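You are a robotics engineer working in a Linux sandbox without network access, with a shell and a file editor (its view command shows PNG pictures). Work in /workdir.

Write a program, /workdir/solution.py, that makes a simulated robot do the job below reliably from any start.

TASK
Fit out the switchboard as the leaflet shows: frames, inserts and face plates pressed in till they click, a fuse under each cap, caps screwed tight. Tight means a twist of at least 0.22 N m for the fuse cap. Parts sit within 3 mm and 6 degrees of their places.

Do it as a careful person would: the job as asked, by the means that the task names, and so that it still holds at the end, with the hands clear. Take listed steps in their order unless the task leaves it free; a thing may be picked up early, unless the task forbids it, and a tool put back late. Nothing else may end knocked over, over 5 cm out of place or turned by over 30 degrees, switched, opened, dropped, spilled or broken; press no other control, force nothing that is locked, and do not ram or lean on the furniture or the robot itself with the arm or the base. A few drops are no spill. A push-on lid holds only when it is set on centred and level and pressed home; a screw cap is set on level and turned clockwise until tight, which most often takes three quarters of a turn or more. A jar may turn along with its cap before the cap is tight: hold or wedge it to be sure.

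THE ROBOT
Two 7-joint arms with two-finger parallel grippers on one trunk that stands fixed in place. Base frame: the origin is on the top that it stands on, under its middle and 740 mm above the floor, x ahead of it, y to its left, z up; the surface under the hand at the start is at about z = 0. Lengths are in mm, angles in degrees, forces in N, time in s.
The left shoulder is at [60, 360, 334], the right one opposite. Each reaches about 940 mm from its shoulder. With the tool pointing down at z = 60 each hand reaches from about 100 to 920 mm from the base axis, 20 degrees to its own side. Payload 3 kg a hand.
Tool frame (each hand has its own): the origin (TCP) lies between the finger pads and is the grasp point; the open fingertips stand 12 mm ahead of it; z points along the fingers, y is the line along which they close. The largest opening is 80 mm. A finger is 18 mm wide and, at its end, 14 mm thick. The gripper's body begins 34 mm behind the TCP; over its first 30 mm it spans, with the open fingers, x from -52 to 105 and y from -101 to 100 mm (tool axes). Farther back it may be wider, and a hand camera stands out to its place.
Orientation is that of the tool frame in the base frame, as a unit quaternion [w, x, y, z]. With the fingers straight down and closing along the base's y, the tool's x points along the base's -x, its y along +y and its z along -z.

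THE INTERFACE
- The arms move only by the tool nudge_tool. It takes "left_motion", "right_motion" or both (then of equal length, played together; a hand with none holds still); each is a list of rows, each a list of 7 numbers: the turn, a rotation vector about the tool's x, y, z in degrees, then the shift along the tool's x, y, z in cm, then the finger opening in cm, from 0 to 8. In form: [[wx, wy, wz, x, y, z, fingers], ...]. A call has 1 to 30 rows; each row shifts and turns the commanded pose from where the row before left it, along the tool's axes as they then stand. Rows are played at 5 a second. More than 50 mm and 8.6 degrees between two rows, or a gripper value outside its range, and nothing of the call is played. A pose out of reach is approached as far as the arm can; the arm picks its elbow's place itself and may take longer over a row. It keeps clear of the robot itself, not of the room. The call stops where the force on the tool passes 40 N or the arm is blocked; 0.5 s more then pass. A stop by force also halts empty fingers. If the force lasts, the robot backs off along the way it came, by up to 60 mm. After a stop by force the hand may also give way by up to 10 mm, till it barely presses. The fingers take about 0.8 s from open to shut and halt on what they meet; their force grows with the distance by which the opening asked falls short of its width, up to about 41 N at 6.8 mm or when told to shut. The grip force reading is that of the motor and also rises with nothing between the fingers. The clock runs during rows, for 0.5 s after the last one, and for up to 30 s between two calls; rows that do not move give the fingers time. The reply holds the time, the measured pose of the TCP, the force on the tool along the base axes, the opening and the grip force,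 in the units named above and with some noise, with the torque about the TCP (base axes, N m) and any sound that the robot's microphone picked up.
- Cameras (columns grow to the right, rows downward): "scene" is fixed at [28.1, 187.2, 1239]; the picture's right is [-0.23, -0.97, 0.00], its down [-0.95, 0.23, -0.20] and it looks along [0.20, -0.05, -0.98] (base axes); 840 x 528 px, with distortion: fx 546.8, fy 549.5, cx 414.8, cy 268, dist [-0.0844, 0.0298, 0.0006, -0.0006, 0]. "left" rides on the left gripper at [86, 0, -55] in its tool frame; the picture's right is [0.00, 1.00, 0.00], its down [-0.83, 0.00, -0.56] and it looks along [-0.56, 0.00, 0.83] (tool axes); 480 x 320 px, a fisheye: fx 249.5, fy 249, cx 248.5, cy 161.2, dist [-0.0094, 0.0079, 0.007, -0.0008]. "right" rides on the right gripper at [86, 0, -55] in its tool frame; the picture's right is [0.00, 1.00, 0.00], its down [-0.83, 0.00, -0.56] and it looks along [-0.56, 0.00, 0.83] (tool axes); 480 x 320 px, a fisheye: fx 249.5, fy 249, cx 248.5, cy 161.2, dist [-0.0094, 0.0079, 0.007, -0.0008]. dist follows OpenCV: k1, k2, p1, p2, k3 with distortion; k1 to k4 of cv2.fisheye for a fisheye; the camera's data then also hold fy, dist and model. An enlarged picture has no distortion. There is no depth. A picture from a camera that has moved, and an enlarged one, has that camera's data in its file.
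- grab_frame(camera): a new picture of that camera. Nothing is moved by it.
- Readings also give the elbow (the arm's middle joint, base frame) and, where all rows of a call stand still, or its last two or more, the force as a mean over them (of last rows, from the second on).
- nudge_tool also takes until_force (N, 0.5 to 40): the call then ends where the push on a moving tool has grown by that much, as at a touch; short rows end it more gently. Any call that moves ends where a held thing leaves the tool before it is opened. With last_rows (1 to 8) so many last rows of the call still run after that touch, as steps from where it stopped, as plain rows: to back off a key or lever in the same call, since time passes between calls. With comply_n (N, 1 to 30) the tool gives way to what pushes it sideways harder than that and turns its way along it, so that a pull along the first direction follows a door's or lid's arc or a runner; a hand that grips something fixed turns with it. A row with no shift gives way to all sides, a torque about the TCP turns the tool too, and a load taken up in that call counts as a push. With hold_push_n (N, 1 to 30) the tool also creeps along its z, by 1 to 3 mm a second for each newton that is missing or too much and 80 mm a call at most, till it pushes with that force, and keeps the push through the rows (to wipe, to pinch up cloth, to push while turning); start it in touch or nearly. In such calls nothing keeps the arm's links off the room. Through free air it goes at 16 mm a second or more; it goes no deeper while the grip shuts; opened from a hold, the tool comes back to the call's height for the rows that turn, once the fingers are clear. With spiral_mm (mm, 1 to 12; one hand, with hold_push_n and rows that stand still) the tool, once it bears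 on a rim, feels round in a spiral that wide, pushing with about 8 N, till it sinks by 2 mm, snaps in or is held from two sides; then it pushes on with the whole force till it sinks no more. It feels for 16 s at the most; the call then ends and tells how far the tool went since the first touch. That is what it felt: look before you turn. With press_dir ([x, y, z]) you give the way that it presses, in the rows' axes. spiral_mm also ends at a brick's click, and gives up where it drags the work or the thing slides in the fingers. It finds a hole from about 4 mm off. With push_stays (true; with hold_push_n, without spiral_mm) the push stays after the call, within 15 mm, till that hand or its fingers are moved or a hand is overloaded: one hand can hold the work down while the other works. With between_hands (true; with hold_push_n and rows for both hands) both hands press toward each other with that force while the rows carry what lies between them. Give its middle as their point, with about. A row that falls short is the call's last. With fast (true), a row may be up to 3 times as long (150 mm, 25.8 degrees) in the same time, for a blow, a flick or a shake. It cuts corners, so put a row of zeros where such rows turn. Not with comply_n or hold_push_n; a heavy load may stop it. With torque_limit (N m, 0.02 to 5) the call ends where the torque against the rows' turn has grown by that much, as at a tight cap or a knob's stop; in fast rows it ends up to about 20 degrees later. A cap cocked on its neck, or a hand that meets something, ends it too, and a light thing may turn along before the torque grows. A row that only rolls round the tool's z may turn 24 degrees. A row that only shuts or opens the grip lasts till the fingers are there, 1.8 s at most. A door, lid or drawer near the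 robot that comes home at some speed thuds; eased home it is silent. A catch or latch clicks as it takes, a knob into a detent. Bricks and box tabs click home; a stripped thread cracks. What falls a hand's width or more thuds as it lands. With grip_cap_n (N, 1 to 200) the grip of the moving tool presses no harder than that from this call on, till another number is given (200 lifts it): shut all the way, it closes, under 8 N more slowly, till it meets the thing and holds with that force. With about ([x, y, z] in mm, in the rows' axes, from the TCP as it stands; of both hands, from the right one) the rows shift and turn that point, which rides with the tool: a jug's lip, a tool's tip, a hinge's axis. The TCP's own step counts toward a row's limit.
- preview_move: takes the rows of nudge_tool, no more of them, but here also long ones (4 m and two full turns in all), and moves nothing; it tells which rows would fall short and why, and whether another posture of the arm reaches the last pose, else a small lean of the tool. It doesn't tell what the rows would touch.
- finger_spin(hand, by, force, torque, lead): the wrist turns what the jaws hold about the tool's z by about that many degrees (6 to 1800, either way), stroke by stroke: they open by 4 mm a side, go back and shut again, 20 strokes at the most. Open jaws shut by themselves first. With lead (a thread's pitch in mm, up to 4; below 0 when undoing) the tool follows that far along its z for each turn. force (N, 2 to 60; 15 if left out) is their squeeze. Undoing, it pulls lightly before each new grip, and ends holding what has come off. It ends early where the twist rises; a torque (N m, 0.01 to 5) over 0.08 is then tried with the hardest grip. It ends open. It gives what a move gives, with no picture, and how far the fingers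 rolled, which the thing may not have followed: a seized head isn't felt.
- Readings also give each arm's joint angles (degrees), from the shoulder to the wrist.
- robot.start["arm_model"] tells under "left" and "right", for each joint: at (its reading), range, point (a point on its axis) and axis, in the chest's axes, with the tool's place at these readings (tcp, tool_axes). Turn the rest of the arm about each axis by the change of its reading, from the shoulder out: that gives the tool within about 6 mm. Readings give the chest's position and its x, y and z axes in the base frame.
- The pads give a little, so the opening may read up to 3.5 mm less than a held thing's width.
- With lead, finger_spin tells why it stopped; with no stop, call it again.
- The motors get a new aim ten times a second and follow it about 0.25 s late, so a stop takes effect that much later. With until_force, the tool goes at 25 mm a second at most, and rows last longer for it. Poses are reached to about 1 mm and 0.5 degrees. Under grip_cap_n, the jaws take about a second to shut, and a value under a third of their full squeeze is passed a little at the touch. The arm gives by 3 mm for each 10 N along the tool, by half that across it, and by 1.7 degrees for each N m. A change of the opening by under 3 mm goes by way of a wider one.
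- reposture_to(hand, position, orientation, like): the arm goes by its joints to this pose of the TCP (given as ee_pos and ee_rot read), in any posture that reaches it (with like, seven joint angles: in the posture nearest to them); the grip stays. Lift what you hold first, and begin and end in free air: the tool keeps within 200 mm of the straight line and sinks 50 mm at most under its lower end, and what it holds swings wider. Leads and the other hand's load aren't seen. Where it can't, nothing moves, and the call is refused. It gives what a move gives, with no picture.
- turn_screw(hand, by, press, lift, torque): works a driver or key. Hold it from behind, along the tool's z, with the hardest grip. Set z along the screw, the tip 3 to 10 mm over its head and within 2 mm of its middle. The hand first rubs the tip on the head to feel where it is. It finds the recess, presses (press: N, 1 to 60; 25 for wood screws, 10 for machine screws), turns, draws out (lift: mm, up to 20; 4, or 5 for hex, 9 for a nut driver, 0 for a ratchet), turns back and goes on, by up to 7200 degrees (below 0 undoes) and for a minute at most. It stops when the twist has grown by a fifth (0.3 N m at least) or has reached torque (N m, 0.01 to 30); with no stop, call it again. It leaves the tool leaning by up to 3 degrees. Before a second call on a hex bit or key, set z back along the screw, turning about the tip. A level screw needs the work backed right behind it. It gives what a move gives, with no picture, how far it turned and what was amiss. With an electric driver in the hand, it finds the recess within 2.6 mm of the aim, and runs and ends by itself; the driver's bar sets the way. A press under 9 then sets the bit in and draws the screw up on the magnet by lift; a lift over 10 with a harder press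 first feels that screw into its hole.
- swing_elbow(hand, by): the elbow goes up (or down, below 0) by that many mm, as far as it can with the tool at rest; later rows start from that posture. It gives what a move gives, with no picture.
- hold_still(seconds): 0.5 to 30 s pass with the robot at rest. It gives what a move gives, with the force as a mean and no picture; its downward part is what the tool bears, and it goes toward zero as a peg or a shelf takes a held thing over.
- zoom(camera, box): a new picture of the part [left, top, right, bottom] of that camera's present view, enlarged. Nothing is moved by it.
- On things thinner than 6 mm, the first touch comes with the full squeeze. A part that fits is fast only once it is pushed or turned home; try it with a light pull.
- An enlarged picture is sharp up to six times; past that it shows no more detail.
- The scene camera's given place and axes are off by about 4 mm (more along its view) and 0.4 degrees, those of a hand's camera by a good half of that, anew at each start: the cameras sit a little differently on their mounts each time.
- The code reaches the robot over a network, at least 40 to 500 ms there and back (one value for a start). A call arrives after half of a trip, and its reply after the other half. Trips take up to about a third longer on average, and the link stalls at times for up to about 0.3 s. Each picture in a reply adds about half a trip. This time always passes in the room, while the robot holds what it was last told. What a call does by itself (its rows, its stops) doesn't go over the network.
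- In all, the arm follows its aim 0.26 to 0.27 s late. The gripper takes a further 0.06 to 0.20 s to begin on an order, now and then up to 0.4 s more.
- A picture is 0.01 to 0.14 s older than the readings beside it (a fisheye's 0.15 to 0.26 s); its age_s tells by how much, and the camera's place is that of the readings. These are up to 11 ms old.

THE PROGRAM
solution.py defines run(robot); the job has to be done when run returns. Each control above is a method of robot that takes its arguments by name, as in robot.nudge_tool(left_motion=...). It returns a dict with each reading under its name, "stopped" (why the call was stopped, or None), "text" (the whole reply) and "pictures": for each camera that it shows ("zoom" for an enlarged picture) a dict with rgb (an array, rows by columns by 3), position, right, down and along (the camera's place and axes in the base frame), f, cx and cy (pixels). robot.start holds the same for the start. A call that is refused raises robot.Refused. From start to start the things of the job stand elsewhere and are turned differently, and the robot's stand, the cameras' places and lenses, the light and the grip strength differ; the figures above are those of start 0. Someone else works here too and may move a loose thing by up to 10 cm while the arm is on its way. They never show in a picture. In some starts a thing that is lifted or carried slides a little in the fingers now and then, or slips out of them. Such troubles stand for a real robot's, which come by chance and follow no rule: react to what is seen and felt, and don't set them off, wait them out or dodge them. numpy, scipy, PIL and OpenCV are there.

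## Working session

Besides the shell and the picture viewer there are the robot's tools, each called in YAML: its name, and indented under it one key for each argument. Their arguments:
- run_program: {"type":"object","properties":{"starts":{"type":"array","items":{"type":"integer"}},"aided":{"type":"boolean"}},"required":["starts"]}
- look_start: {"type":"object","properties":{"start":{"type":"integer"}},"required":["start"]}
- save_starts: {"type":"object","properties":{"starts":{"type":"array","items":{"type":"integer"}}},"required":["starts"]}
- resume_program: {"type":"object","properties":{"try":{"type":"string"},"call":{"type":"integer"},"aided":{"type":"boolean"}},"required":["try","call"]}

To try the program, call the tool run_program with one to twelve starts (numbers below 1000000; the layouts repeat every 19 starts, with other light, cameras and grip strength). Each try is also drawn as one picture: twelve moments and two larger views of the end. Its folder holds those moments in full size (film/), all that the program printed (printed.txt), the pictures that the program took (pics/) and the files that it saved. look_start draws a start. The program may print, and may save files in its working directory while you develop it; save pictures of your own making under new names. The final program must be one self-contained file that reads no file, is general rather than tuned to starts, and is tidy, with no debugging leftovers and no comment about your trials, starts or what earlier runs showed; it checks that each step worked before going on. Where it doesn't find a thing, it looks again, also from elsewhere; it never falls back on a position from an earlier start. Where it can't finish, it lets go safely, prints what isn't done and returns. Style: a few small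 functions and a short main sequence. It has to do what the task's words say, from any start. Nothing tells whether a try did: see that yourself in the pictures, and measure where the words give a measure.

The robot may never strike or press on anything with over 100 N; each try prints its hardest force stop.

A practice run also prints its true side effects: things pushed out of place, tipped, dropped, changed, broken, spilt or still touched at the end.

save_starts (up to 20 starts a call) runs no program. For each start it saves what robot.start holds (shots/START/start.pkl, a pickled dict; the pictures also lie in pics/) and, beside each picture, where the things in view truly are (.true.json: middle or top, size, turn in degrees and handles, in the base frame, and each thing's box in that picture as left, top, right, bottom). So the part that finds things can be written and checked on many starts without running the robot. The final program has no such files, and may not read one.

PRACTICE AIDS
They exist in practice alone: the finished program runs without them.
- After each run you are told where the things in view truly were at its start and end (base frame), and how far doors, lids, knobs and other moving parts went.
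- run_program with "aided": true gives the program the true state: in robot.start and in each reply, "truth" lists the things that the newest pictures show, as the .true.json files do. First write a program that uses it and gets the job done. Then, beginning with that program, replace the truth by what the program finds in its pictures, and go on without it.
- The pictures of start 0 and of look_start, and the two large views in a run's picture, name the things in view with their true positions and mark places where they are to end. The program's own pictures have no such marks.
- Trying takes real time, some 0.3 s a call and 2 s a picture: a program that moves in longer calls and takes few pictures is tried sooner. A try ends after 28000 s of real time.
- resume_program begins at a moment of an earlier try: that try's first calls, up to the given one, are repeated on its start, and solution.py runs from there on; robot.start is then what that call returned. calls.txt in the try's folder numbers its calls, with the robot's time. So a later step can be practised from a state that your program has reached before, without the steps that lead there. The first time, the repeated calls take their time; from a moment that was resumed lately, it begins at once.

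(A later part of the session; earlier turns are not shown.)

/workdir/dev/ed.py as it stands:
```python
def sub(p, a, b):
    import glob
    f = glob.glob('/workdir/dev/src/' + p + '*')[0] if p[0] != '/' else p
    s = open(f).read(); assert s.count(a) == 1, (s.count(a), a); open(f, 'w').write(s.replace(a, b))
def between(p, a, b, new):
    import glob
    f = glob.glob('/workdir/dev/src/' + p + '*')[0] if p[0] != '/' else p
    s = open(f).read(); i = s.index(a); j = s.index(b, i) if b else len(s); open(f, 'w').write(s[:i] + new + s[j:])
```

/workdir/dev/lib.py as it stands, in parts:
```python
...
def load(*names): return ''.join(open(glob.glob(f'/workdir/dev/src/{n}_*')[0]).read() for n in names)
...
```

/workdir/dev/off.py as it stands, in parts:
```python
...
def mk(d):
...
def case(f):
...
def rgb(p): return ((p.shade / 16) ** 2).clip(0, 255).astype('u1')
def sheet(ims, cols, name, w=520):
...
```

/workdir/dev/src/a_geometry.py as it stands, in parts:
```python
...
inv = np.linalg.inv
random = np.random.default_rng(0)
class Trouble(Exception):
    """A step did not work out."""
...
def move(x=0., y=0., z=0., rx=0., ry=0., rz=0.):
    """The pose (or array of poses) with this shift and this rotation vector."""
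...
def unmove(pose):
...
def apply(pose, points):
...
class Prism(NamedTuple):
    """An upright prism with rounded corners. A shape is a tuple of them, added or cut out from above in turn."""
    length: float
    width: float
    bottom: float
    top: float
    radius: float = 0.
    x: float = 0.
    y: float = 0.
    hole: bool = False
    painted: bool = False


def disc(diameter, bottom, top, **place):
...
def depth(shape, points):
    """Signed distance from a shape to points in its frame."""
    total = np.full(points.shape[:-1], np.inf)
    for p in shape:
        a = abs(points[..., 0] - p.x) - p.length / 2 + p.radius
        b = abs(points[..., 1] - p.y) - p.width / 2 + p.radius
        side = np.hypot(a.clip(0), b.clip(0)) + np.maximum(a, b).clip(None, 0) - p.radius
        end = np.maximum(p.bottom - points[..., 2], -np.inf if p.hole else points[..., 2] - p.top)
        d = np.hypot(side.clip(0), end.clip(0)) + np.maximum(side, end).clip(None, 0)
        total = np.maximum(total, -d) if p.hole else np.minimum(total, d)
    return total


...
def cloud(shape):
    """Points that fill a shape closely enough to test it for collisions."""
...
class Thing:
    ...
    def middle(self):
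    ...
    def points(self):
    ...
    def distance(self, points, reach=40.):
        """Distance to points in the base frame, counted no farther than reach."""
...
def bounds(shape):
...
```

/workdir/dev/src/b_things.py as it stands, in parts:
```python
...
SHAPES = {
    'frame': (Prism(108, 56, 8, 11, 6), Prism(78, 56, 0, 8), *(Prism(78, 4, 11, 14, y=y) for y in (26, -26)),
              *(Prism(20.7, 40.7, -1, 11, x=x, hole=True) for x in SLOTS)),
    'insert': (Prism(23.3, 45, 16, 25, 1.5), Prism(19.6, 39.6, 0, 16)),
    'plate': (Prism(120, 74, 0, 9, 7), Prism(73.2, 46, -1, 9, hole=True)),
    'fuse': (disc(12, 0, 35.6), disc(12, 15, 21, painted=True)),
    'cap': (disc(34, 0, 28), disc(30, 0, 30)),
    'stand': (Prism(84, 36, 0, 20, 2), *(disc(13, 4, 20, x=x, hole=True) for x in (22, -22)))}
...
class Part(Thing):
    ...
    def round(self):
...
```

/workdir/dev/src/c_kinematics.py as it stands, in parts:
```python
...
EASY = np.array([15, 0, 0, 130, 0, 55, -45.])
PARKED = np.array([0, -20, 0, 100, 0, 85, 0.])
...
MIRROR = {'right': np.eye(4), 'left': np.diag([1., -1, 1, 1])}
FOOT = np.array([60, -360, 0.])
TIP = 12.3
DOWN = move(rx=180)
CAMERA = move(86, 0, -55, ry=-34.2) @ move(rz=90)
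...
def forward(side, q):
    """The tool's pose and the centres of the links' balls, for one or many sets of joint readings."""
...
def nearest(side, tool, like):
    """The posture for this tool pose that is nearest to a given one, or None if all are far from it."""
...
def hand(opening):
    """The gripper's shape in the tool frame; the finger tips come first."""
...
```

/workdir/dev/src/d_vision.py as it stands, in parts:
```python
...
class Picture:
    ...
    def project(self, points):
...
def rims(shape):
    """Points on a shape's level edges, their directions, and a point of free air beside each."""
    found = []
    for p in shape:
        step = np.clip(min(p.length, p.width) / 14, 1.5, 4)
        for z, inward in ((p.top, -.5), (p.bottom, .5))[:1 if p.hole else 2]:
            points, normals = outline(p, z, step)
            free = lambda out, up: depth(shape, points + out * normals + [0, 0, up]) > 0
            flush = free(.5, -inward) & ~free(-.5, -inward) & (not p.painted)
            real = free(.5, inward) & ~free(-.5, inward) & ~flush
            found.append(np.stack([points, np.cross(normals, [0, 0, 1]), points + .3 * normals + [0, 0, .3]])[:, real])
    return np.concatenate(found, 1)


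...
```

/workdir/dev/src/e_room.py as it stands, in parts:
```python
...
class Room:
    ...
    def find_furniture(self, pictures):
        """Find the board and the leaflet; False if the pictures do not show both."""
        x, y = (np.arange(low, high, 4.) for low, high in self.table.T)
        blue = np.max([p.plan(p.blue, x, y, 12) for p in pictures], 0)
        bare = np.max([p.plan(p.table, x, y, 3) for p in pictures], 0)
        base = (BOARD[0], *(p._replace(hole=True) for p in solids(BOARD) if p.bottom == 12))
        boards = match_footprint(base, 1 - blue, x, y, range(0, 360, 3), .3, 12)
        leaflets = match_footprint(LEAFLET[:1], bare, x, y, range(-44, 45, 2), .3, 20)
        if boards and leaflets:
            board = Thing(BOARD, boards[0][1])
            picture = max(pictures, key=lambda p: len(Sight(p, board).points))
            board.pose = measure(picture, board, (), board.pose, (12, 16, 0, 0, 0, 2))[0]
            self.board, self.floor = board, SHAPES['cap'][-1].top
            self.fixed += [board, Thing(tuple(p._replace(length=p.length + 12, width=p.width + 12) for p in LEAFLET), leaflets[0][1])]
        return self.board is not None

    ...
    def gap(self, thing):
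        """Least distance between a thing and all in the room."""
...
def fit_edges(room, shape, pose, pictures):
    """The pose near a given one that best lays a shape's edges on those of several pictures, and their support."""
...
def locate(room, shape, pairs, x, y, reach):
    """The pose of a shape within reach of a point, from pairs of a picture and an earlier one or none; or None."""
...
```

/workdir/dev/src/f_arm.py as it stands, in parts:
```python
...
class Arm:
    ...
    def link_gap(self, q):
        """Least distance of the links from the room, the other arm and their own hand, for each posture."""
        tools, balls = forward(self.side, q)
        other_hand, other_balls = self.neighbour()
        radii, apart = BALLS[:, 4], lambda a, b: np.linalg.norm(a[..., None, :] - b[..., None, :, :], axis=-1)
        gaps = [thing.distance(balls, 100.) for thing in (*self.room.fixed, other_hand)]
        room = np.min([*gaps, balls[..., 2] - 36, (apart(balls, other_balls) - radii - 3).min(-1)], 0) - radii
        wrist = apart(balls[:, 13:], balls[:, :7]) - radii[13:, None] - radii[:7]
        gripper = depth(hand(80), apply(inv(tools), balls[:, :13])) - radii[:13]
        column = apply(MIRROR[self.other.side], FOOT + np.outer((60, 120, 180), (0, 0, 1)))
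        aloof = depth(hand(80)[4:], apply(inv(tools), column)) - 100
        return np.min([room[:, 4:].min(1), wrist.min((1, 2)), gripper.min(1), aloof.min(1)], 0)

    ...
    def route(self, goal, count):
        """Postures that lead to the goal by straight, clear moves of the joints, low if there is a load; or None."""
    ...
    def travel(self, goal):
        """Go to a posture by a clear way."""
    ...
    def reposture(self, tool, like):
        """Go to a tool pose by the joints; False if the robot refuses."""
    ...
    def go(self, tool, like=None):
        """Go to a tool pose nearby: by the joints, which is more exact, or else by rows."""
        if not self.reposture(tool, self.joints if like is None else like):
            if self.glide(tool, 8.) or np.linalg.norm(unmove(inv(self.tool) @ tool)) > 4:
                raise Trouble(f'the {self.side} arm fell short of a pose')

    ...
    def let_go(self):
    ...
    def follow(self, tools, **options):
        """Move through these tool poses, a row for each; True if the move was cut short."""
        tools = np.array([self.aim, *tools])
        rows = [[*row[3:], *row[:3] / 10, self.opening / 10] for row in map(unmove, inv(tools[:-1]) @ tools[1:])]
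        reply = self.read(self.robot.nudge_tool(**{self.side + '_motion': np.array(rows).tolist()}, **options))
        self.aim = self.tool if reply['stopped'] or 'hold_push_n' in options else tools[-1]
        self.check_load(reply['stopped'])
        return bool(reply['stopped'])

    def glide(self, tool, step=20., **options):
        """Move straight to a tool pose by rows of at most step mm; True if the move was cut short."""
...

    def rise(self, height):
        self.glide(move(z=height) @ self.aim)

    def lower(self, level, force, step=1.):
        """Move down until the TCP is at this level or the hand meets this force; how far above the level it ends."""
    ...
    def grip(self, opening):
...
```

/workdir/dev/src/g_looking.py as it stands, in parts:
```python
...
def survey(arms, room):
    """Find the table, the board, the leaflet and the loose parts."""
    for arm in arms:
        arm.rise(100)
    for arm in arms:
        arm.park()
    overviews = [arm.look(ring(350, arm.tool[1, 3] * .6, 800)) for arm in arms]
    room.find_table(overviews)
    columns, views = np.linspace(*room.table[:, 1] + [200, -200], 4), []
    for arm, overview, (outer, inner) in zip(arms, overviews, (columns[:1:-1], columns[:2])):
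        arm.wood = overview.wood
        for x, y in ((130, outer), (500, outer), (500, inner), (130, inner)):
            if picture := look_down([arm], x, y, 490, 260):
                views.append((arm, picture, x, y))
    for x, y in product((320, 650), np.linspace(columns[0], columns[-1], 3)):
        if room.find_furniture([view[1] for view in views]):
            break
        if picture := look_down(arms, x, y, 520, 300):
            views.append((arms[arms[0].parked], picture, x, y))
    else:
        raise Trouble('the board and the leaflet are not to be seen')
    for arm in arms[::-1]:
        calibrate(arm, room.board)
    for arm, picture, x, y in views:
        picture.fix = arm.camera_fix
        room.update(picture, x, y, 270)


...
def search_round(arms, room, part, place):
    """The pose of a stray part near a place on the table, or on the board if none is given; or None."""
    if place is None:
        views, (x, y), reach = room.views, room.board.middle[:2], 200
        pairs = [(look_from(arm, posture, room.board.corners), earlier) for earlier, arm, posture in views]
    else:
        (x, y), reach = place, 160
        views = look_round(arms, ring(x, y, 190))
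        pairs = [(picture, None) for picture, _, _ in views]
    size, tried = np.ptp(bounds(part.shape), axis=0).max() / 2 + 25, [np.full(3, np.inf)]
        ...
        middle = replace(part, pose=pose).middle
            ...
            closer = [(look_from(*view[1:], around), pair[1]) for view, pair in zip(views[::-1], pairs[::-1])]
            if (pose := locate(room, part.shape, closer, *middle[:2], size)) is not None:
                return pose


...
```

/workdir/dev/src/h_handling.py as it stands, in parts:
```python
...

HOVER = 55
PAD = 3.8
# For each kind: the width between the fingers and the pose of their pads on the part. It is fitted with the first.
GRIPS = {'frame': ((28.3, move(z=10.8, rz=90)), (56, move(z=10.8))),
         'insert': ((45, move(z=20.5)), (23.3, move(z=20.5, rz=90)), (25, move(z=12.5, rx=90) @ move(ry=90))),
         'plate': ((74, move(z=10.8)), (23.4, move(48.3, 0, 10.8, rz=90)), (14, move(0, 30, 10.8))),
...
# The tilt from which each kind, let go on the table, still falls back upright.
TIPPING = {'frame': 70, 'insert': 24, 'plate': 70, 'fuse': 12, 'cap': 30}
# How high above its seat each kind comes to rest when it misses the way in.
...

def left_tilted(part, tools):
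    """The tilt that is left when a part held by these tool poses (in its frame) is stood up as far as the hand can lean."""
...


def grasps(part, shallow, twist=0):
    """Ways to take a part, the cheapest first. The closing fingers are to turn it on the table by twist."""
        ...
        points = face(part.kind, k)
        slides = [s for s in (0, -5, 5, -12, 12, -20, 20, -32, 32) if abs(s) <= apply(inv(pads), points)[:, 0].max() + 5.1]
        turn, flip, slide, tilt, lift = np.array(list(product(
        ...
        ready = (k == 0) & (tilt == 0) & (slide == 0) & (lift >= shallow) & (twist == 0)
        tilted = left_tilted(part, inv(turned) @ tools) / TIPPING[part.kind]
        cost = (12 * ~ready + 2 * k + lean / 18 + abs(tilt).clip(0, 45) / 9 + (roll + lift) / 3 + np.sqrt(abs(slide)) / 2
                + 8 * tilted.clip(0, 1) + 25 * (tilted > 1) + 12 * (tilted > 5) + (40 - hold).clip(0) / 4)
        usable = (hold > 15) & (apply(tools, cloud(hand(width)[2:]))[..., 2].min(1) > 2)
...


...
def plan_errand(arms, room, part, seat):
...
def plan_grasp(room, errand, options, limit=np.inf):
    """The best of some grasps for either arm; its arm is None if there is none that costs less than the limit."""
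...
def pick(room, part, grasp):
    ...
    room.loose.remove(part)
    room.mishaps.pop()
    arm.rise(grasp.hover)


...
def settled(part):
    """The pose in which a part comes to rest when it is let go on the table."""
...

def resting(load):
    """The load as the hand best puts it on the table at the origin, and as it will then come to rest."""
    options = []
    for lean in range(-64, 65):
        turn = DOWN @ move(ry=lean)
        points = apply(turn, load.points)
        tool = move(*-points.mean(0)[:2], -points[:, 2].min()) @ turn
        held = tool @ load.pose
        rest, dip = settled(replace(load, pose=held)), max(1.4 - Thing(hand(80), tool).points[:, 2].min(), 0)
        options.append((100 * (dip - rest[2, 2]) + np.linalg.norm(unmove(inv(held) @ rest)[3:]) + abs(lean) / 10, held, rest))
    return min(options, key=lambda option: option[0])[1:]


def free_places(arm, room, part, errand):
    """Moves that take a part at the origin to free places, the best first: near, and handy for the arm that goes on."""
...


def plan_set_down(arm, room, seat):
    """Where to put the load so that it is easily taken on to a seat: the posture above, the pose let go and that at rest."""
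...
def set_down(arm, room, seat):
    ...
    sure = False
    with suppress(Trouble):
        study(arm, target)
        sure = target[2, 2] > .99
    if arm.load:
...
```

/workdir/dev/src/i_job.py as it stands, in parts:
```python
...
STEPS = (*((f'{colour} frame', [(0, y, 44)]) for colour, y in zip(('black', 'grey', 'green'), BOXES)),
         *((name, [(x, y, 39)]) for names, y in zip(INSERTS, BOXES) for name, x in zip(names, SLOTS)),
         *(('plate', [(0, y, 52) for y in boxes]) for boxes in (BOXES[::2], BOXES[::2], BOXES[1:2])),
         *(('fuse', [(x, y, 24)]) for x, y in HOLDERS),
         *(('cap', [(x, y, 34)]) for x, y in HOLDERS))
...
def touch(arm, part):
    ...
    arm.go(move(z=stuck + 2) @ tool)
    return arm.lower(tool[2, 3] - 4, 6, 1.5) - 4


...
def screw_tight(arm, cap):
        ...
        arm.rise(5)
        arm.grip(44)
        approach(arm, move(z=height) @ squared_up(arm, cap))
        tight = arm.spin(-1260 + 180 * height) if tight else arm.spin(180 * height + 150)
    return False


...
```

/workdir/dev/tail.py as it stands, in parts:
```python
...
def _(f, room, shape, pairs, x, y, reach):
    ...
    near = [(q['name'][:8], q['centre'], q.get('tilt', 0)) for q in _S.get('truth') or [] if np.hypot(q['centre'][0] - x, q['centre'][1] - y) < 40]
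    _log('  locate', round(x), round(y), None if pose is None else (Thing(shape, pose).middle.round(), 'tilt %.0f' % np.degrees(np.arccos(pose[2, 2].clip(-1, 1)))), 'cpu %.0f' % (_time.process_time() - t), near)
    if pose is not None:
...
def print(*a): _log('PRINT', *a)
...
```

```bash
cd /workdir; PYTHONPATH=dev python - <<'E'
from ed import *
sub('a', '''A shape is a tuple of them, added or cut out from above in turn."""''', '''A shape is a tuple of them, added in turn; a hole is cut from above (1) or below (-1)."""''')
sub('a', "    hole: bool = False\n", "    hole: int = 0\n")
sub('a', "        end = np.maximum(p.bottom - points[..., 2], -np.inf if p.hole else points[..., 2] - p.top)\n",
 "        below, above = p.bottom - points[..., 2], points[..., 2] - p.top\n        end = below if p.hole > 0 else above if p.hole else np.maximum(below, above)\n")
sub('d', "        for z, inward in ((p.top, -.5), (p.bottom, .5))[:1 if p.hole else 2]:\n", "        for z, inward in ((p.top, -.5), (p.bottom, .5))[p.hole < 0:2 - (p.hole > 0)]:\n")
sub('b', "'cap': (disc(34, 0, 28), disc(30, 0, 30)),", "'cap': (disc(34, 0, 28), disc(30, 0, 30), disc(26.5, 0, 22, hole=-1)),")
E
sed -i 's/hole=True/hole=1/g' dev/src/*.py; dev/build
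cat > /tmp/c1.py <<'E'
from off import *
import re
fs = sys.argv[1:]
ims=[]
for f in fs:
    arms, room, part, pairs, (x,y,r) = case(f)
    part.shape = SHAPES['cap']; room.stray=None
    t=time.process_time()
    pose = S.locate(room, part.shape, pairs, x, y, r)
    if pose is None: print(f, None); continue
    sup = fit_edges(room, part.shape, pose, [p for p,_ in pairs])[1]
    mid = move(*bounds(part.shape).mean(0))
    sup2 = fit_edges(room, part.shape, pose@mid@move(rx=180)@inv(mid), [p for p,_ in pairs])[1]
    print(f, Thing(part.shape,pose).middle.round(), 'tilt %.0f'%np.degrees(np.arccos(pose[2,2].clip(-1,1))), 'sup %.2f flipped %.2f'%(sup,sup2), 'cpu %.0f'%(time.process_time()-t))
    p=pairs[0][0]; im=rgb(p).copy(); c=p.project(Thing(part.shape,pose).middle[None])[0].astype(int); 
    h=int(p.focal/380*32); im=np.pad(im,((h,h),(h,h),(0,0)))[c[1]:c[1]+2*h,c[0]:c[0]+2*h]
    im=cv2.resize(im,(200,200)); cv2.putText(im,'%.0f'%np.degrees(np.arccos(pose[2,2].clip(-1,1))),(3,18),0,.6,(255,0,0),2); ims.append(im)
sheet(ims,6,'/tmp/caps%s.png'%os.environ.get('K',''),200)
E
A="041_start63/locate1116.pkl 041_start63/locate1151.pkl 041_start63/locate1285.pkl 041_start63/locate1319.pkl 041_start65/locate1012.pkl 041_start66/locate974.pkl 041_start66/locate1008.pkl 041_start66/locate1040.pkl 041_start66/locate1137.pkl 041_start66/locate1278.pkl 041_start66/locate1308.pkl 041_start67/locate845.pkl"
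B="041_start68/locate1146.pkl 041_start68/locate1179.pkl 041_start70/locate1375.pkl 041_start70/locate1416.pkl 041_start70/locate1490.pkl 041_start70/locate1594.pkl 041_start71/locate1111.pkl 041_start71/locate1182.pkl 041_start71/locate1258.pkl 041_start71/locate1298.pkl 041_start71/locate1337.pkl 041_start71/locate1378.pkl"
K=a dev/py /tmp/c1.py $A > /tmp/a.txt 2>&1 & K=b dev/py /tmp/c1.py $B > /tmp/b.txt 2>&1; wait; cat /tmp/a.txt /tmp/b.txt; python -c "
import cv2,numpy as np
cv2.imwrite('/tmp/caps.png',np.vstack([cv2.imread('/tmp/capsa.png'),cv2.imread('/tmp/capsb.png')]))"
```

```text
1770 solution.py
041_start63/locate1116.pkl [367. -75.  16.] tilt 90 sup 0.63 flipped 0.55 cpu 17
041_start63/locate1151.pkl [365. -74.  15.] tilt 0 sup 0.68 flipped 0.54 cpu 6
041_start63/locate1285.pkl [285. -33.  14.] tilt 0 sup 0.65 flipped 0.54 cpu 16
041_start63/locate1319.pkl [338. -71.  15.] tilt 0 sup 0.69 flipped 0.56 cpu 6
041_start65/locate1012.pkl [221. -49.  14.] tilt 177 sup 0.72 flipped 0.63 cpu 6
041_start66/locate974.pkl [ 548. -462.   15.] tilt 179 sup 0.69 flipped 0.61 cpu 6
041_start66/locate1008.pkl [440.  35.  17.] tilt 89 sup 0.59 flipped 0.52 cpu 17
041_start66/locate1040.pkl [460.  10.  15.] tilt 0 sup 0.62 flipped 0.51 cpu 19
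041_start66/locate1137.pkl [430.  36.  15.] tilt 1 sup 0.63 flipped 0.52 cpu 18
041_start66/locate1278.pkl [ 378. -335.   52.] tilt 1 sup 0.66 flipped 0.53 cpu 20
041_start66/locate1308.pkl [ 378. -335.   52.] tilt 1 sup 0.64 flipped 0.52 cpu 19
041_start67/locate845.pkl [541. 137.  14.] tilt 179 sup 0.69 flipped 0.66 cpu 6
041_start68/locate1146.pkl [378.  56.  55.] tilt 26 sup 0.71 flipped 0.58 cpu 7
041_start68/locate1179.pkl [339. -86.  16.] tilt 88 sup 0.67 flipped 0.59 cpu 17
041_start70/locate1375.pkl [ 426. -313.   17.] tilt 90 sup 0.58 flipped 0.51 cpu 16
041_start70/locate1416.pkl [516. 122.  15.] tilt 0 sup 0.68 flipped 0.55 cpu 6
041_start70/locate1490.pkl [590. 268.  15.] tilt 1 sup 0.66 flipped 0.54 cpu 17
041_start70/locate1594.pkl [587. 439.  17.] tilt 90 sup 0.64 flipped 0.55 cpu 17
041_start71/locate1111.pkl [378.  64.  55.] tilt 1 sup 0.64 flipped 0.52 cpu 21
041_start71/locate1182.pkl [190. 115.  15.] tilt 1 sup 0.59 flipped 0.47 cpu 18
041_start71/locate1258.pkl [165. 113.  17.] tilt 89 sup 0.59 flipped 0.57 cpu 18
041_start71/locate1298.pkl [ 545. -183.   15.] tilt 179 sup 0.72 flipped 0.62 cpu 6
041_start71/locate1337.pkl [ 551. -235.   15.] tilt 178 sup 0.66 flipped 0.60 cpu 17
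041_start71/locate1378.pkl [ 580. -296.   14.] tilt 178 sup 0.69 flipped 0.62 cpu 6
```

View /tmp/caps.png

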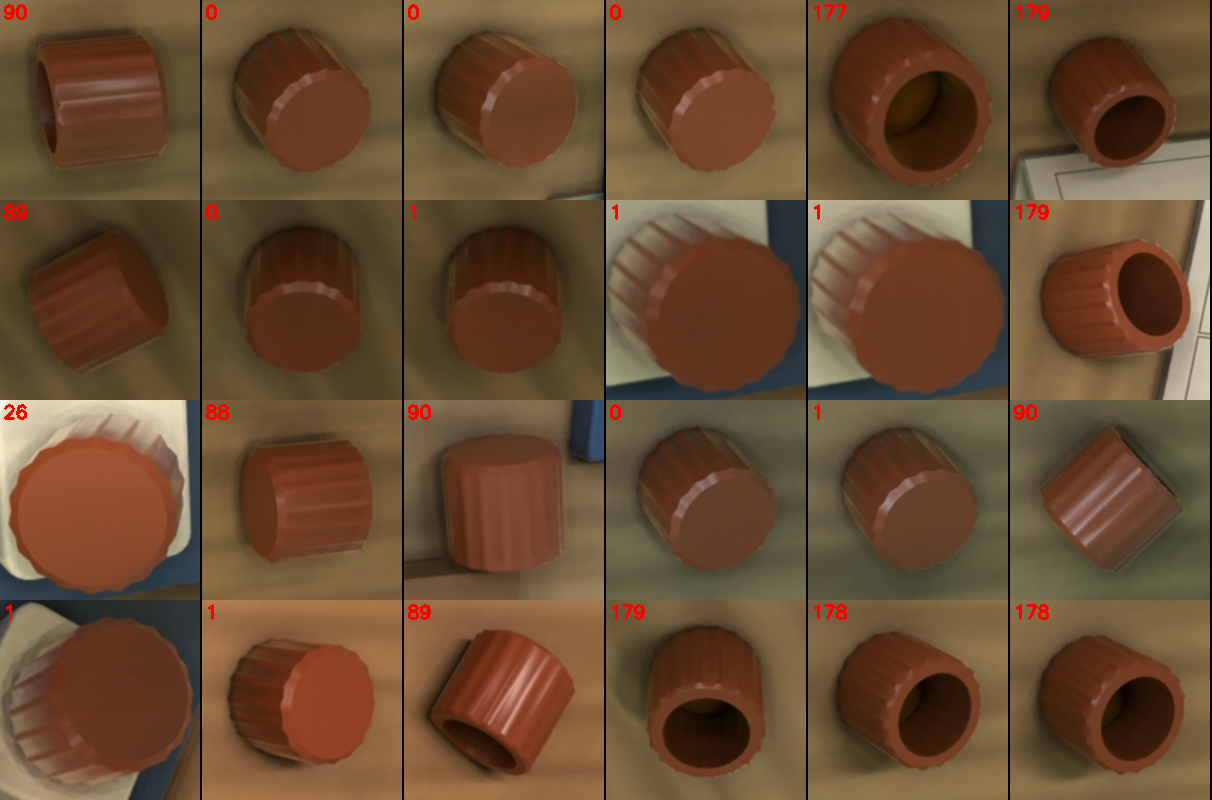

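```bash
cd /workdir; dev/log 041_start66 1225 1300 | head -70; echo; dev/log 041_start71 1290 1420 "look|measure|rough|nudge" | head -40
```

```text
1225 measure cap [0.01 0.66 0. 0. -0. 0.] sup 0.66
1227 nudge_ r until_=5 [374.6, -587.9, 24.2] F [0.3, 0.0, -0.3] w 46.1 
1233 measure cap [-0.89 -0.21 -0. -0.01 -0.03 0.] sup 0.58
1233 seat [-0.55 0.18 0.01 0.01 0.01 -0.08] level 57.9
1235 nudge_ r until_=5 rel [-0.2 -0.3 15.8] F [0.0, 0.1, -0.4] w 33.3 
1236 repost r rel [-0. 0. 14.4] F [-0.1, 1.1, -0.1] w 33.3 
1237 repost r rel [-0. -0.2 9.9] F [1.1, 1.1, -0.5] w 33.3 
1238 nudge_ r until_=8 rel [-0.6 -0.5 6.] F [-0.9, -1.2, 0.7] w 33.3 row 4: F changed by as much as was
1239 nudge_ r rel [-0.2 0.6 6.] F [-0.3, 1.4, 0.4] w 41.5 
1243 nudge_ r until_=6 rel [-0. -0.4 24.5] F [-0.2, -0.6, 1.6] w 8.8 row 7: F changed by as much as was
1243 touch cap 6.1 
1247 nudge_ r until_=5 rel [-0.3 0.7 8.6] F [-0.7, 0.2, -0.2] w 43.8 
1248 repost r rel [0.1 0.3 6.6] F [0.6, -0.6, -0.7] w 43.8 
1249 finger r by=1249.6836987898373 rel [-0.3 -0.6 4.4] F [0.9, -0.2, -0.7] w 51.3 fingers rolled: 506.0 strokes: 8
1250 nudge_ r rel [-0.1 -0.8 7.4] F [0.6, -0.6, -0.2] w 51.3 right hand out of reach, approached as far as the arm can: row 1 (row 1: joint 7 at its end (1 is at the shoulder); short by 11.0
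1251 nudge_ r rel [-0.1 -0.8 7.4] F [-0.8, -0.4, -0.4] w 33.2 
1251 REFUSED reposture_to it found no way there; nothing moved [array([106.6, 58.9, -78. , 161.3, 90.6, 57.1, 118.9])] [106.6 58.9 -78. 161.3 90.6 57.1 118.9] [377.98 -335.4 89.79]
1252 nudge_ r rel [-0.1 -0.7 7.4] F [-2.6, -0.9, 0.9] w 33.2 
1252 PRINT the right arm fell short of a pose; trying again
1253 nudge_ r rel [-0.1 -0.8 7.4] F [-5.0, -1.4, -14.2] w 33.2 right hand out of reach, approached as far as the arm can: row 1 (row 1: joint 7 at its end (1 is at the shoulder); short by 14
1253 RECOVER cap [378. -335.4 34. 0. 0. 90.]
1254 repost r [357.7, -342.3, 58.0] F [-22.7, -16.0, -4.1] w 21.6 stopped: F passed its limit at 49 
1254 PRINT the right arm was stopped: stopped (right hand): the force on the tool passed its limit at 49 N (the readings are from after the stop); the commanded pose is now the measured one;
1255 nudge_ r [353.6, -343.9, 68.5] F [0.4, -0.4, -2.9] w 8.2 row 3: the held thing left the too
1255 RECOVER cap [378. -335.4 34. 0. 0. 90.]
1256 repost r [352.1, -340.5, 60.9] F [0.4, 0.0, 0.8] w 8.2 stopped: F passed its limit at 40 
1256 PRINT the right arm was stopped: stopped (right hand): the force on the tool passed its limit at 40 N (the readings are from after the stop); the commanded pose is now the measured one;
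1257 RECOVER cap [378. -335.4 34. 0. 0. 90.]
1258 repost r [350.2, -293.6, 70.3] F [0.1, -6.9, 4.5] w 7.3 stopped: F passed its limit at 58 
1258 PRINT the right arm was stopped: stopped (right hand): the force on the tool passed its limit at 58 N (the readings are from after the stop); the commanded pose is now the measured one;
1259 RECOVER cap [378. -335.4 34. 0. 0. 90.]
1270 rough 340 -203 3 [377. -337. 49.]
1278 locate 377 -337 (array([378., -335., 49.]), 'tilt 178') cpu 6 [('cartridg', [378.0, -336.0, 42.0], 0)]
1278 recovered [378. -335.2 64.3 -152.7 -92.7 -2.3] middle [378.11 -334.74 49.33]
1278 grasp left cost 55 w 34 46 STAGE z [-0.02 -0.09 -1.] hover 55 [62. 52. 5. 74. -0. 50. -38.] cpu 2.6
1282 measure cap [0.16 0.39 0. -0. 0. -1.08] sup 0.64
1284 nudge_ l until_=5 [378.0, -334.8, 52.1] F [0.9, -0.7, 0.0] w 46.1 
1287 nudge_ l [378.8, -331.9, 56.6] F [-0.2, -1.0, -0.2] w 32.2 row 3: F passed its limit at 42 N 
1288 nudge_ l [378.9, -331.8, 56.7] F [-0.7, -0.3, 0.9] w 32.2 row 3: F passed its limit at 42 N 
1288 plan down cpu 3.8 [-11. 30. 31. 131. 81. 36. 31.]
1289 repost l [396.7, -306.9, 55.2] F [3.7, 1.1, -0.1] w 0.0 stopped: F passed its limit at 41 heard: pop
1290 PRINT the cap slipped out of the fingers; trying again
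1291 RECOVER cap [397.8 -308.4 68.2 -137.2 -105.2 1.]
1300 rough 340 -203 3 [378. -334. 50.]

1298 locate 545 -182 (array([545., -183., 15.]), 'tilt 178') cpu 5 []
1298 recovered [544.5 -182.6 29.6 126. 126.8 2.3] middle [544.99 -182.56 14.59]
1298 grasp right cost 53 w 34 40 STAGE z [-0.09 -0.03 -1.] hover 55 [21. 24. -1. 129. 1. 32. 4.] cpu 0.8
1309 plan down cpu 1.3 [18. 23. -3. 131. -4. 32. -26.]
1316 set down [549.9 -235.1 30. 90. 155.9 0.] UNSURE
1316 RECOVER cap [549.9 -235.1 30. 90. 155.9 0.]
1337 locate 551 -235 (array([551., -235., 14.]), 'tilt 178') cpu 16 []
1337 recovered [550.7 -234.6 29.3 -147.8 101.9 -2.7] middle [551.19 -234.81 14.33]
1337 grasp right cost 54 w 34 40 STAGE z [-0.09 0.04 -1.] hover 55 [12. 22. 2. 132. 6. 30. 32.] cpu 0.9
1348 plan down cpu 1.1 [6. 23. 1. 132. 16. 25. 82.]
1355 set down [580. -294.9 30. -68.9 166.3 -0.] UNSURE
1355 RECOVER cap [580. -294.9 30. -68.9 166.3 -0.]
1378 locate 581 -296 (array([580., -296., 14.]), 'tilt 179') cpu 5 []
1378 recovered [580. -295.5 28.8 173.9 43.8 0.7] middle [580.13 -295.67 13.76]
1378 grasp right cost 53 w 34 40 STAGE z [-0.08 0.09 -0.99] hover 55 [-0. 24. 6. 129. 5. 31. -132.] cpu 0.9
1386 plan down cpu 2.2 [5. 50. -5. 83. 3. 100. -2.]
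1394 set down [592.7 -355. 16.8 58.1 -75.7 -58.1] UNSURE
1394 RECOVER cap [592.7 -355. 16.8 58.1 -75.7 -58.1]
1417 locate 594 -357 (array([593., -356., 17.]), 'tilt 90') cpu 14 []
1417 recovered [608.3 -355. 17. -12.2 -89.3 17.1] middle [593.31 -355.79 17.03]
1417 grasp right cost 27 w 34 46 STAGE z [0.5 -0.03 -0.87] hover 55 [6. 26. -4. 146. 4. -22. -5.] cpu 2.3
```

```bash
cd /workdir; grep -h "finger" runs/040_start5[3-8]/log.txt | sed -E 's/ +/ /g' | cut -c1-200 | head -14; cat /tmp/t8.py; cat /tmp/t11.py
```

```text
[754 1377.2] PRINT the plate slipped out of the fingers; trying again
[932 1758.1] finger l by=1193.3765966022575 rel [ 1. -1.5 0.5] F [-0.6, 0.4, 0.9] w 50.8 the twist at the wrist rose to the fingers rolled: 1051.0 strokes: 8
[982 1847.1] PRINT the cap slipped out of the fingers; trying again
[1097 2184.3] finger l by=1211.217628780103 rel [ 0.6 -2. -0.4] F [-0.2, -0.9, -0.5] w 51.1 the twist at the wrist rose to the fingers rolled: 1081.0 strokes: 8
[773 1666.6] finger r by=1266.7971762135685 rel [-0.1 0.3 1.6] F [-0.2, -0.3, -0.1] w 51.0 fingers rolled: 1070.0 strokes: 7
[783 1716.9] finger r by=168.79717621356946 rel [ 0.5 -0.4 1.2] F [0.0, -1.0, 0.2] w 51.3 the twist at the wrist rose to the fingers rolled: 115.0 strokes: 4
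[848 1907.0] finger l by=1209.3258375222563 rel [-1. 0.1 0.4] F [-0.8, 0.1, -0.4] w 51.3 fingers rolled: 1060.0 strokes: 7
[858 1945.2] finger l by=183.32583752225588 rel [-1.1 0.5 0.1] F [-0.7, 0.1, 0.0] w 51.0 the twist at the wrist rose to the fingers rolled: 31.0 strokes: 2
[519 875.2] PRINT the plate slipped out of the fingers; trying again
[689 1188.4] PRINT the plate slipped out of the fingers; trying again
[876 1596.7] finger l by=1195.748143174095 rel [-0.5 0.4 -1.2] F [-0.4, 0.3, 0.1] w 51.0 fingers rolled: 1090.0 strokes: 7
[886 1629.6] finger l by=151.748143174093 rel [-1. -0.2 0.4] F [0.8, 0.1, 1.1] w 50.7 the twist at the wrist rose to the fingers rolled: 1.0 strokes: 2
[953 1809.9] finger l by=1232.5097708976034 rel [ 0.7 -1. 0.7] F [-1.4, 0.4, 0.4] w 51.3 the twist at the wrist rose to the fingers rolled: 1061.0 strokes: 8
[820 1695.1] finger l by=1188.2372993982892 rel [-1.4 1. 0.8] F [-0.2, 0.2, 0.1] w 50.8 fingers rolled: 1060.0 strokes: 7
from off import *
rng = np.random.default_rng(int(sys.argv[2])); kind = sys.argv[1]
step = dict(frame=0, insert=3, plate=12, fuse=15, cap=17)[kind]
ATT = dict(insert=[move(ry=83), move(ry=-83), move(rx=180), move(rx=85)], fuse=[move(ry=90)], cap=[move(ry=90), move(rx=180)], frame=[move(rx=180)], plate=[move(rx=180)])[kind]
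t0 = time.time(); res = []
while time.time() - t0 < float(sys.argv[3]):
    f = rng.choice(glob.glob('/workdir/runs/036_start*/state00.pkl')); arms, room = mk(pickle.load(open(f, 'rb')))
    for name, places in STEPS[:step]:
        c = [p for p in room.loose if p.name == name]
        if c: room.loose.remove(c[0]); c[0].pose = room.board.pose @ move(*places[-1 if len(room.fitted) == 13 else 0]); room.fitted.append(c[0])
    seat = room.board.pose @ move(*STEPS[step][1][0])
    c = [p for p in room.loose if p.kind == kind]; part = c[rng.integers(len(c))]; room.loose.remove(part)
    for _ in range(200):
        a = rng.integers(len(ATT)); xy = part.middle[:2] + rng.uniform(0, 1) * (seat[:2, 3] - part.middle[:2]) + rng.normal(0, 50, 2)
        pose = move(*xy, rz=rng.uniform(0, 360)) @ ATT[a]; pose[2, 3] -= apply(pose, cloud(part.shape))[:, 2].min()
        if room.gap(Thing(part.shape, pose)) > .5: break
    part.pose = pose; room.loose.append(part); t = time.time()
    e = plan_errand(arms, room, part, seat)
    for tw in ((0, 15, -15, 30, -30, 45, -45) if kind != "fuse" else (0,)):
        g = plan_grasp(room, part, e, twist=tw)
        if g.arm: break
    t = time.time() - t
    near = min(room.fixed + room.loose[:-1], key=lambda o: o.distance(part.points, 200.).min())
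    info = f'{f[23:25]} att{a} {part.middle[:2].round()} near {getattr(near, "kind", None) or room.fixed.index(near)} {near.distance(part.points, 200.).min():.0f}'
    if g.arm is None: print('NONE', info, '%.0fs' % t, flush=True); res.append(2); continue
    load = replace(part, pose=g.held)
    if kind == 'fuse' and load.pose[2, 2] > 0: load.pose = load.pose @ move(z=35.6, rx=180)
    held, rest = resting(load); res.append(int(rest[2, 2] < .9))
    if len(sys.argv) > 4 or tw: print('ok  ', info, 'tw', tw, 'w', g.width, 'cost %.0f' % g.cost, 'lean %.0f' % np.degrees(np.arccos(-g.tool[2, 2])), 'held %.0f rest %.0f' % tuple(np.degrees(np.arccos(np.clip([held[2, 2], rest[2, 2]], -1, 1)))), '%.0fs' % t, flush=True)
print(kind, 'upright/again/none', np.bincount(res, minlength=3))
from off import *
for f in sorted(glob.glob('/workdir/runs/040_start*/state00.pkl'))[int(sys.argv[1])::2]:
    arms, room = mk(pickle.load(open(f, 'rb'))); out = []; room.trail = [np.zeros(2)]
    for name, places in STEPS:
        seats = [room.board.pose @ move(*p) for p in places]
        seats = [s for s in seats if not any(np.allclose(s, p.pose) for p in room.fitted)]
        c = [p for p in room.loose if p.name == name]
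        if not c: continue
        part = c[0]
        for k in range(4):
            e = plan_errand(arms, room, part, seats[0]); g = plan_grasp(room, e, grasps(part, e.shallow))
            if g.arm is None: out.append(f'{name} NONE'); break
            if g.ready: break
            a = g.arm; a.joints = g.posture; a.tool = a.aim = forward(a.side, a.joints)[0]; a.width = g.width - 1
            room.loose.remove(part); part.pose = g.held; a.load = part; t = time.time()
            q, held, part.pose = plan_set_down(a, room, seats[0]); gap = room.gap(Thing(part.shape, move(z=20) @ part.pose))
            out.append(f"{part.kind[0]}{k}{a.side[0]}({part.middle[0]:.0f},{part.middle[1]:.0f})/{time.time() - t:.0f}s")
            a.load = None; a.joints = PARKED.copy(); a.tool = a.aim = forward(a.side, a.joints)[0]; a.width = 80; room.loose.append(part)
        room.loose.remove(part); part.pose = seats[0]; room.fitted.append(part)
    print(f[23:25], *out, flush=True)
```

```bash
cd /workdir; cp -r dev/src dev/src_041; PYTHONPATH=dev python - <<'E'
from ed import *
# --- own column
sub('f', '''        column = apply(MIRROR[self.other.side], FOOT + np.outer((60, 120, 180), (0, 0, 1)))
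        aloof = depth(hand(80)[4:], apply(inv(tools), column)) - 100
''', '''        aloof = depth(hand(80), apply(inv(tools), COLUMNS)) - 97
''')
sub('c', "TIP = 12.3\n", "COLUMNS = np.array(list(product(FOOT[:1], (FOOT[1], -FOOT[1]), (60, 120, 180))))\nTIP = 12.3\n")
# --- falling short
sub('f', '''        if not self.reposture(tool, self.joints if like is None else like):
            if self.glide(tool, 8.) or np.linalg.norm(unmove(inv(self.tool) @ tool)) > 4:
                raise''', '''        like = self.joints if like is None else like
        if not self.reposture(tool, like):
            if self.glide(tool, 8.) or np.linalg.norm(unmove(inv(self.tool) @ tool)) > 4:
                self.dead_ends.append(like)
                raise''')
sub('f', '''        self.aim = self.tool if reply['stopped'] or 'hold_push_n' in options else tools[-1]
''', '''        as_told = not (reply['stopped'] or 'hold_push_n' in options or 'out of reach' in reply['text'])
        self.aim = tools[-1] if as_told else self.tool
''')
sub('f', '''    def rise(self, height):
        self.glide(move(z=height) @ self.aim)
''', '''    def rise(self, height, **options):
        """Move straight up, by the joints if rows fall short; True if something holds the hand back."""
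        goal = move(z=height) @ self.aim
        stopped = self.glide(goal, **options)
        if not stopped and goal[2, 3] - self.tool[2, 3] > 5:
            self.go(goal, nearest(self.side, goal, self.joints))
        return stopped

    def unwind(self):
        """Roll the wrist to the middle of its range."""
        self.travel(np.r_[self.joints[:6], EASY[6]])
''')
sub('g', '''        arm.rise(100)
''', '''        with suppress(Trouble):
            arm.rise(100)
''')
sub('g', '''            if (pose := locate(room, part.shape, closer, *middle[:2], size)) is not None:
                return pose
''', '''            pose = locate(room, part.shape, closer, *middle[:2], size)
            if pose is not None and room.gap(Thing(part.shape, pose)) < 8:
                return pose
''')
sub('h', '''    room.mishaps.pop()
    arm.rise(grasp.hover)
''', '''    if arm.rise(grasp.hover, until_force=20):
        room.stray, room.clicked = arm.let_go(), True
        raise Trouble(f'the {name} is held fast')
    room.mishaps.pop()
''')
sub('i', '''        arm.grip(44)
''', '''        arm.grip(44)
        arm.unwind()
''')
sub('i', "return arm.lower(tool[2, 3] - 4, 6, 1.5) - 4", "return arm.lower(tool[2, 3] - 4, 6) - 4")
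# --- exact tilt
between('h', 'def left_tilted', 'def grasps', '''def leaning(shape, held):
    """For each of the leans, a held shape's tilt as it touches the table, and how far the hand then dips too low."""
    ups = LEANS[:, 2, :3].T
    needs = np.vstack([np.c_[cloud(hand(80)), np.full(len(cloud(hand(80))), 1.4)], WRIST])
    dip = (apply(held, bounds(shape)) @ ups).min(-2) + (needs[:, 3:] - needs[:, :3] @ ups).max(0)
    return np.degrees(np.arccos((held[..., :3, 2] @ ups).clip(-1, 1))), dip.clip(0)


def left_tilted(part, held):
    """The tilt that is left when a part, held in these ways, is stood up as far as the hand can lean."""
    tilt, dip = leaning(part.shape, held)
    return np.where(dip > .5, 180, np.minimum(tilt, 180 - tilt) if part.kind == 'fuse' else tilt).min(-1)


''')
sub('h', '''        tilted = left_tilted(part, inv(turned) @ tools) / TIPPING[part.kind]
''', '''        left = left_tilted(part, inv(tools) @ turned)
        tilted = left / TIPPING[part.kind]
''')
sub('h', "+ 12 * (tilted > 5) +", "+ (left - 60).clip(0) / 2 +")
sub('h', "(0, -5, 5, -12, 12, -20, 20, -32, 32)", "(0, -5, 5, -12, 12, -20, 20, -32, 32, -44, 44)")
sub('h', "TIPPING = {'frame': 70, 'insert': 24, 'plate': 70,", "TIPPING = {'frame': 78, 'insert': 24, 'plate': 78,")
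sub('h', "HOVER = 55\n", '''HOVER = 55
# The ways in which the hand can lean to set a part down, and points of the wrist with the height that they need.
LEANS = DOWN @ move(ry=np.arange(-90, 91, 1.5))
WRIST = np.array([(0, 0, -137, 94), (0, 0, -207, 100)])
''')
between('h', 'def resting', 'def free_places', '''def resting(load):
    """The load as the hand best puts it on the table at the origin, and as it will then come to rest."""
    options = []
    for turn, dip in zip(LEANS, leaning(load.shape, load.pose)[1]):
        points = apply(turn, load.points)
        held = move(*-points.mean(0)[:2], -points[:, 2].min()) @ turn @ load.pose
        rest = settled(replace(load, pose=held))
        options.append((100 * (dip - rest[2, 2]) + np.linalg.norm(unmove(inv(held) @ rest)[3:]) + 8 * turn[2, 2], held, rest))
    return min(options, key=lambda option: option[0])[1:]


''')
E
dev/build
cat > /tmp/t8.py <<'E'
from off import *
rng = np.random.default_rng(int(sys.argv[2])); kind = sys.argv[1]
step = dict(frame=0, insert=3, plate=12, fuse=15, cap=17)[kind]
ATT = dict(insert=[move(ry=83), move(ry=-83), move(rx=180), move(rx=85)], fuse=[move(ry=90)], cap=[move(ry=90), move(rx=180)], frame=[move(rx=180)], plate=[move(rx=180)])[kind]
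t0 = time.time(); res = []
tl = lambda p: np.degrees(np.arccos(np.clip(p[2, 2], -1, 1)))
while time.time() - t0 < float(sys.argv[3]):
    f = rng.choice(glob.glob('/workdir/runs/040_start*/state00.pkl')); arms, room = mk(pickle.load(open(f, 'rb'))); room.trail = [np.zeros(2)]
    for name, places in STEPS[:step]:
        c = [p for p in room.loose if p.name == name]
        if c: room.loose.remove(c[0]); c[0].pose = room.board.pose @ move(*places[-1 if len(room.fitted) == 13 else 0]); room.fitted.append(c[0])
    seat = room.board.pose @ move(*STEPS[step][1][0])
    c = [p for p in room.loose if p.kind == kind]; part = c[rng.integers(len(c))]; room.loose.remove(part)
    for _ in range(200):
        a = rng.integers(len(ATT)); xy = part.middle[:2] + rng.uniform(0, 1) * (seat[:2, 3] - part.middle[:2]) + rng.normal(0, 50, 2)
        pose = move(*xy, rz=rng.uniform(0, 360)) @ ATT[a]; pose[2, 3] -= apply(pose, cloud(part.shape))[:, 2].min()
        if room.gap(Thing(part.shape, pose)) > .5: break
    part.pose = pose; room.loose.append(part); t = time.time()
    near = min(room.fixed + room.loose[:-1], key=lambda o: o.distance(part.points, 200.).min())
    out = [f'{f[23:25]} att{a} {part.middle[:2].round()} near {getattr(near, "kind", None) or room.fixed.index(near)} {near.distance(part.points, 200.).min():.0f}']
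    for k in range(5):
        e = plan_errand(arms, room, part, seat)
        for tw in (0, 15, -15, 30, -30, 45, -45):
            g = plan_grasp(room, e, grasps(part, e.shallow, tw))
            if g.arm: break
        if g.arm is None: out.append('NONE'); k = 5; break
        if g.ready: break
        a = g.arm; a.joints = g.posture; a.tool = a.aim = forward(a.side, a.joints)[0]; a.width = g.width - 1
        room.loose.remove(part); part.pose = g.held; a.load = part
        if kind == 'fuse' and part.pose[2, 2] > 0: part.pose = part.pose @ move(z=35.6, rx=180)
        try: q, held, rest = S.plan_set_down(a, room, seat)
        except Trouble: out.append('NOROOM'); k = 5; break
        way = a.route(q, 30) or a.route(q, 150)
        out.append(f"| w{g.width} tw{tw} c{g.cost:.0f} lean {180 - tl(g.tool):.0f}/{180 - tl(held @ inv(part.pose)):.0f} {tl(held):.0f}>{tl(rest):.0f}" + ('' if way else ' NOWAY'))
        part.pose = rest
        a.load = None; a.joints = PARKED.copy(); a.tool = a.aim = forward(a.side, a.joints)[0]; a.width = 80; room.loose.append(part)
    res.append(k); print(*out, '%.0fs' % (time.time() - t), flush=True)
print(kind, 'stages', np.bincount(res, minlength=6))
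E
(dev/py /tmp/t8.py frame 1 80; dev/py /tmp/t8.py cap 1 70) > /tmp/a.txt 2>&1 & (dev/py /tmp/t8.py plate 1 80; dev/py /tmp/t8.py insert 1 70) > /tmp/b.txt 2>&1; wait; cat /tmp/a.txt /tmp/b.txt
```

```text
1793 solution.py
59 att0 [205. 396.] near 2 14 NOROOM 12s
54 att0 [412. 285.] near plate 25 | w56 tw0 c40 lean 30/85 65>0 2s
55 att0 [356. 338.] near plate 15 | w56 tw0 c44 lean 22/84 74>0 3s
59 att0 [145.  91.] near insert 19 | w56 tw0 c47 lean 30/85 65>0 5s
58 att0 [467. 393.] near plate 9 | w56 tw0 c45 lean 30/85 65>0 2s
60 att0 [198. 608.] near frame 12 | w56 tw0 c50 lean 45/60 75>0 5s
54 att0 [255.  91.] near frame 18 | w56 tw0 c41 lean 30/85 65>0 2s
59 att0 [119. 206.] near 2 38 | w28.3 tw0 c76 lean 30/30 180>180 NOROOM 20s
58 att0 [193. 200.] near 5 32 NOROOM 14s
53 att0 [298. 488.] near frame 40 | w56 tw0 c42 lean 30/85 65>0 5s
62 att0 [176. 466.] near frame 28 NOROOM 14s
frame stages [0 7 0 0 0 4]
59 att0 [508.   2.] near 6 39 | w34 tw0 c56 lean 0/0 90>90 | w34 tw0 c28 lean 23/56 12>0 7s
56 att1 [ 256. -252.] near cap 54 NOROOM 13s
59 att0 [438.  -4.] near 5 1 NOROOM 15s
60 att1 [ 219. -131.] near 0 163 NOROOM 14s
55 att0 [ 295. -323.] near 5 20 | w34 tw0 c35 lean 15/56 20>0 8s
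59 att1 [ 494. -253.] near stand 51 NOROOM 13s
cap stages [0 1 1 0 0 4]
59 att0 [396. 393.] near 5 47 | w74 tw0 c40 lean 45/67 68>0 3s
54 att0 [419. 166.] near plate 46 | w74 tw0 c40 lean 30/81 69>0 2s
55 att0 [501. 338.] near plate 88 | w74 tw0 c40 lean 45/67 68>0 2s
59 att0 [476. 176.] near 5 6 | w23.4 tw0 c85 lean 30/30 180>180 | w74 tw0 c40 lean 45/68 68>0 11s
59 att0 [488. 115.] near 5 17 | w23.4 tw0 c85 lean 30/30 180>180 | w74 tw0 c44 lean 22/82 75>0 9s
56 att0 [440. 470.] near 6 5 | w74 tw0 c46 lean 23/88 69>0 4s
59 att0 [455. 319.] near 5 23 | w74 tw0 c44 lean 30/81 69>0 3s
60 att0 [364. 520.] near plate 4 | w74 tw0 c46 lean 45/72 63>0 2s
56 att0 [375. 492.] near plate 25 | w74 tw0 c45 lean 30/73 77>0 3s
57 att0 [505. 283.] near 6 17 | w14 tw0 c47 lean 30/81 69>0 4s
54 att0 [452. 139.] near plate 20 | w74 tw0 c40 lean 30/81 69>0 3s
53 att0 [465. 389.] near 5 9 | w74 tw0 c46 lean 38/64 78>0 2s
59 att0 [489. 322.] near 5 27 | w14 tw0 c46 lean 45/67 68>0 3s
60 att0 [333. 809.] near plate 80 | w74 tw0 c44 lean 45/67 68>0 2s
54 att0 [429.  66.] near plate 22 | w74 tw0 c42 lean 22/88 69>0 3s
56 att0 [414. 559.] near 6 69 | w74 tw0 c42 lean 45/67 68>0 2s
58 att0 [363. 473.] near 5 44 | w74 tw0 c40 lean 45/67 68>0 1s
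60 att0 [271. 804.] near 4 103 | w74 tw0 c46 lean 30/81 69>0 2s
61 att0 [526.  48.] near 6 2 | w74 tw0 c41 lean 22/88 69>0 2s
60 att0 [447. 455.] near 6 22 | w74 tw0 c46 lean 22/88 69>0 3s
57 att0 [507. 610.] near plate 35 | w74 tw0 c41 lean 45/67 68>0 3s
61 att0 [427. 130.] near plate 11 | w74 tw0 c40 lean 30/81 69>0 2s
53 att0 [453. 561.] near plate 36 | w74 tw0 c40 lean 45/67 68>0 2s
61 att0 [555. 321.] near plate 2 | w74 tw0 c40 lean 45/67 68>0 1s
56 att0 [409. 496.] near 6 41 | w74 tw0 c46 lean 30/81 69>0 4s
53 att0 [467. 388.] near 5 11 | w74 tw0 c46 lean 38/64 78>0 3s
plate stages [ 0 24  2  0  0  0]
59 att2 [361. 328.] near 5 20 | w45 tw0 c81 lean 30/51 99>90 | w45 tw0 c39 lean 8/60 23>0 5s
60 att3 [147. 110.] near 5 50 | w23.3 tw0 c40 lean 10/57 18>0 16s
59 att0 [186. 139.] near 5 55 | w45 tw0 c36 lean 0/58 24>0 7s
55 att2 [451.  20.] near 5 14 | w45 tw0 c80 lean 30/51 99>90 | w45 tw0 c34 lean 8/58 24>0 3s
55 att2 [ 400. -503.] near insert 26 | w23.3 tw0 c78 lean 30/60 90>90 | w23.3 tw0 c32 lean 23/56 12>0 8s
53 att0 [205. 100.] near 5 32 | w45 tw0 c32 lean 16/56 12>0 2s
59 att1 [ 152. -101.] near insert 49 | w45 tw0 c29 lean 23/54 6>0 3s
59 att3 [211. -70.] near insert 15 | w23.3 tw0 c34 lean 18/57 10>0 3s
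59 att3 [ 380. -217.] near fuse 5 | w23.3 tw0 c33 lean 25/54 6>0 7s
56 att1 [284. -16.] near 5 12 | w45 tw0 c32 lean 53/30 0>0 1s
58 att1 [330. -74.] near 5 47 | w45 tw0 c32 lean 16/54 13>0 2s
60 att3 [454. 304.] near 6 52 | w23.3 tw0 c35 lean 10/57 18>0 5s
54 att1 [ 220. -564.] near insert 84 NOROOM 15s
insert stages [0 9 3 0 0 1]
```

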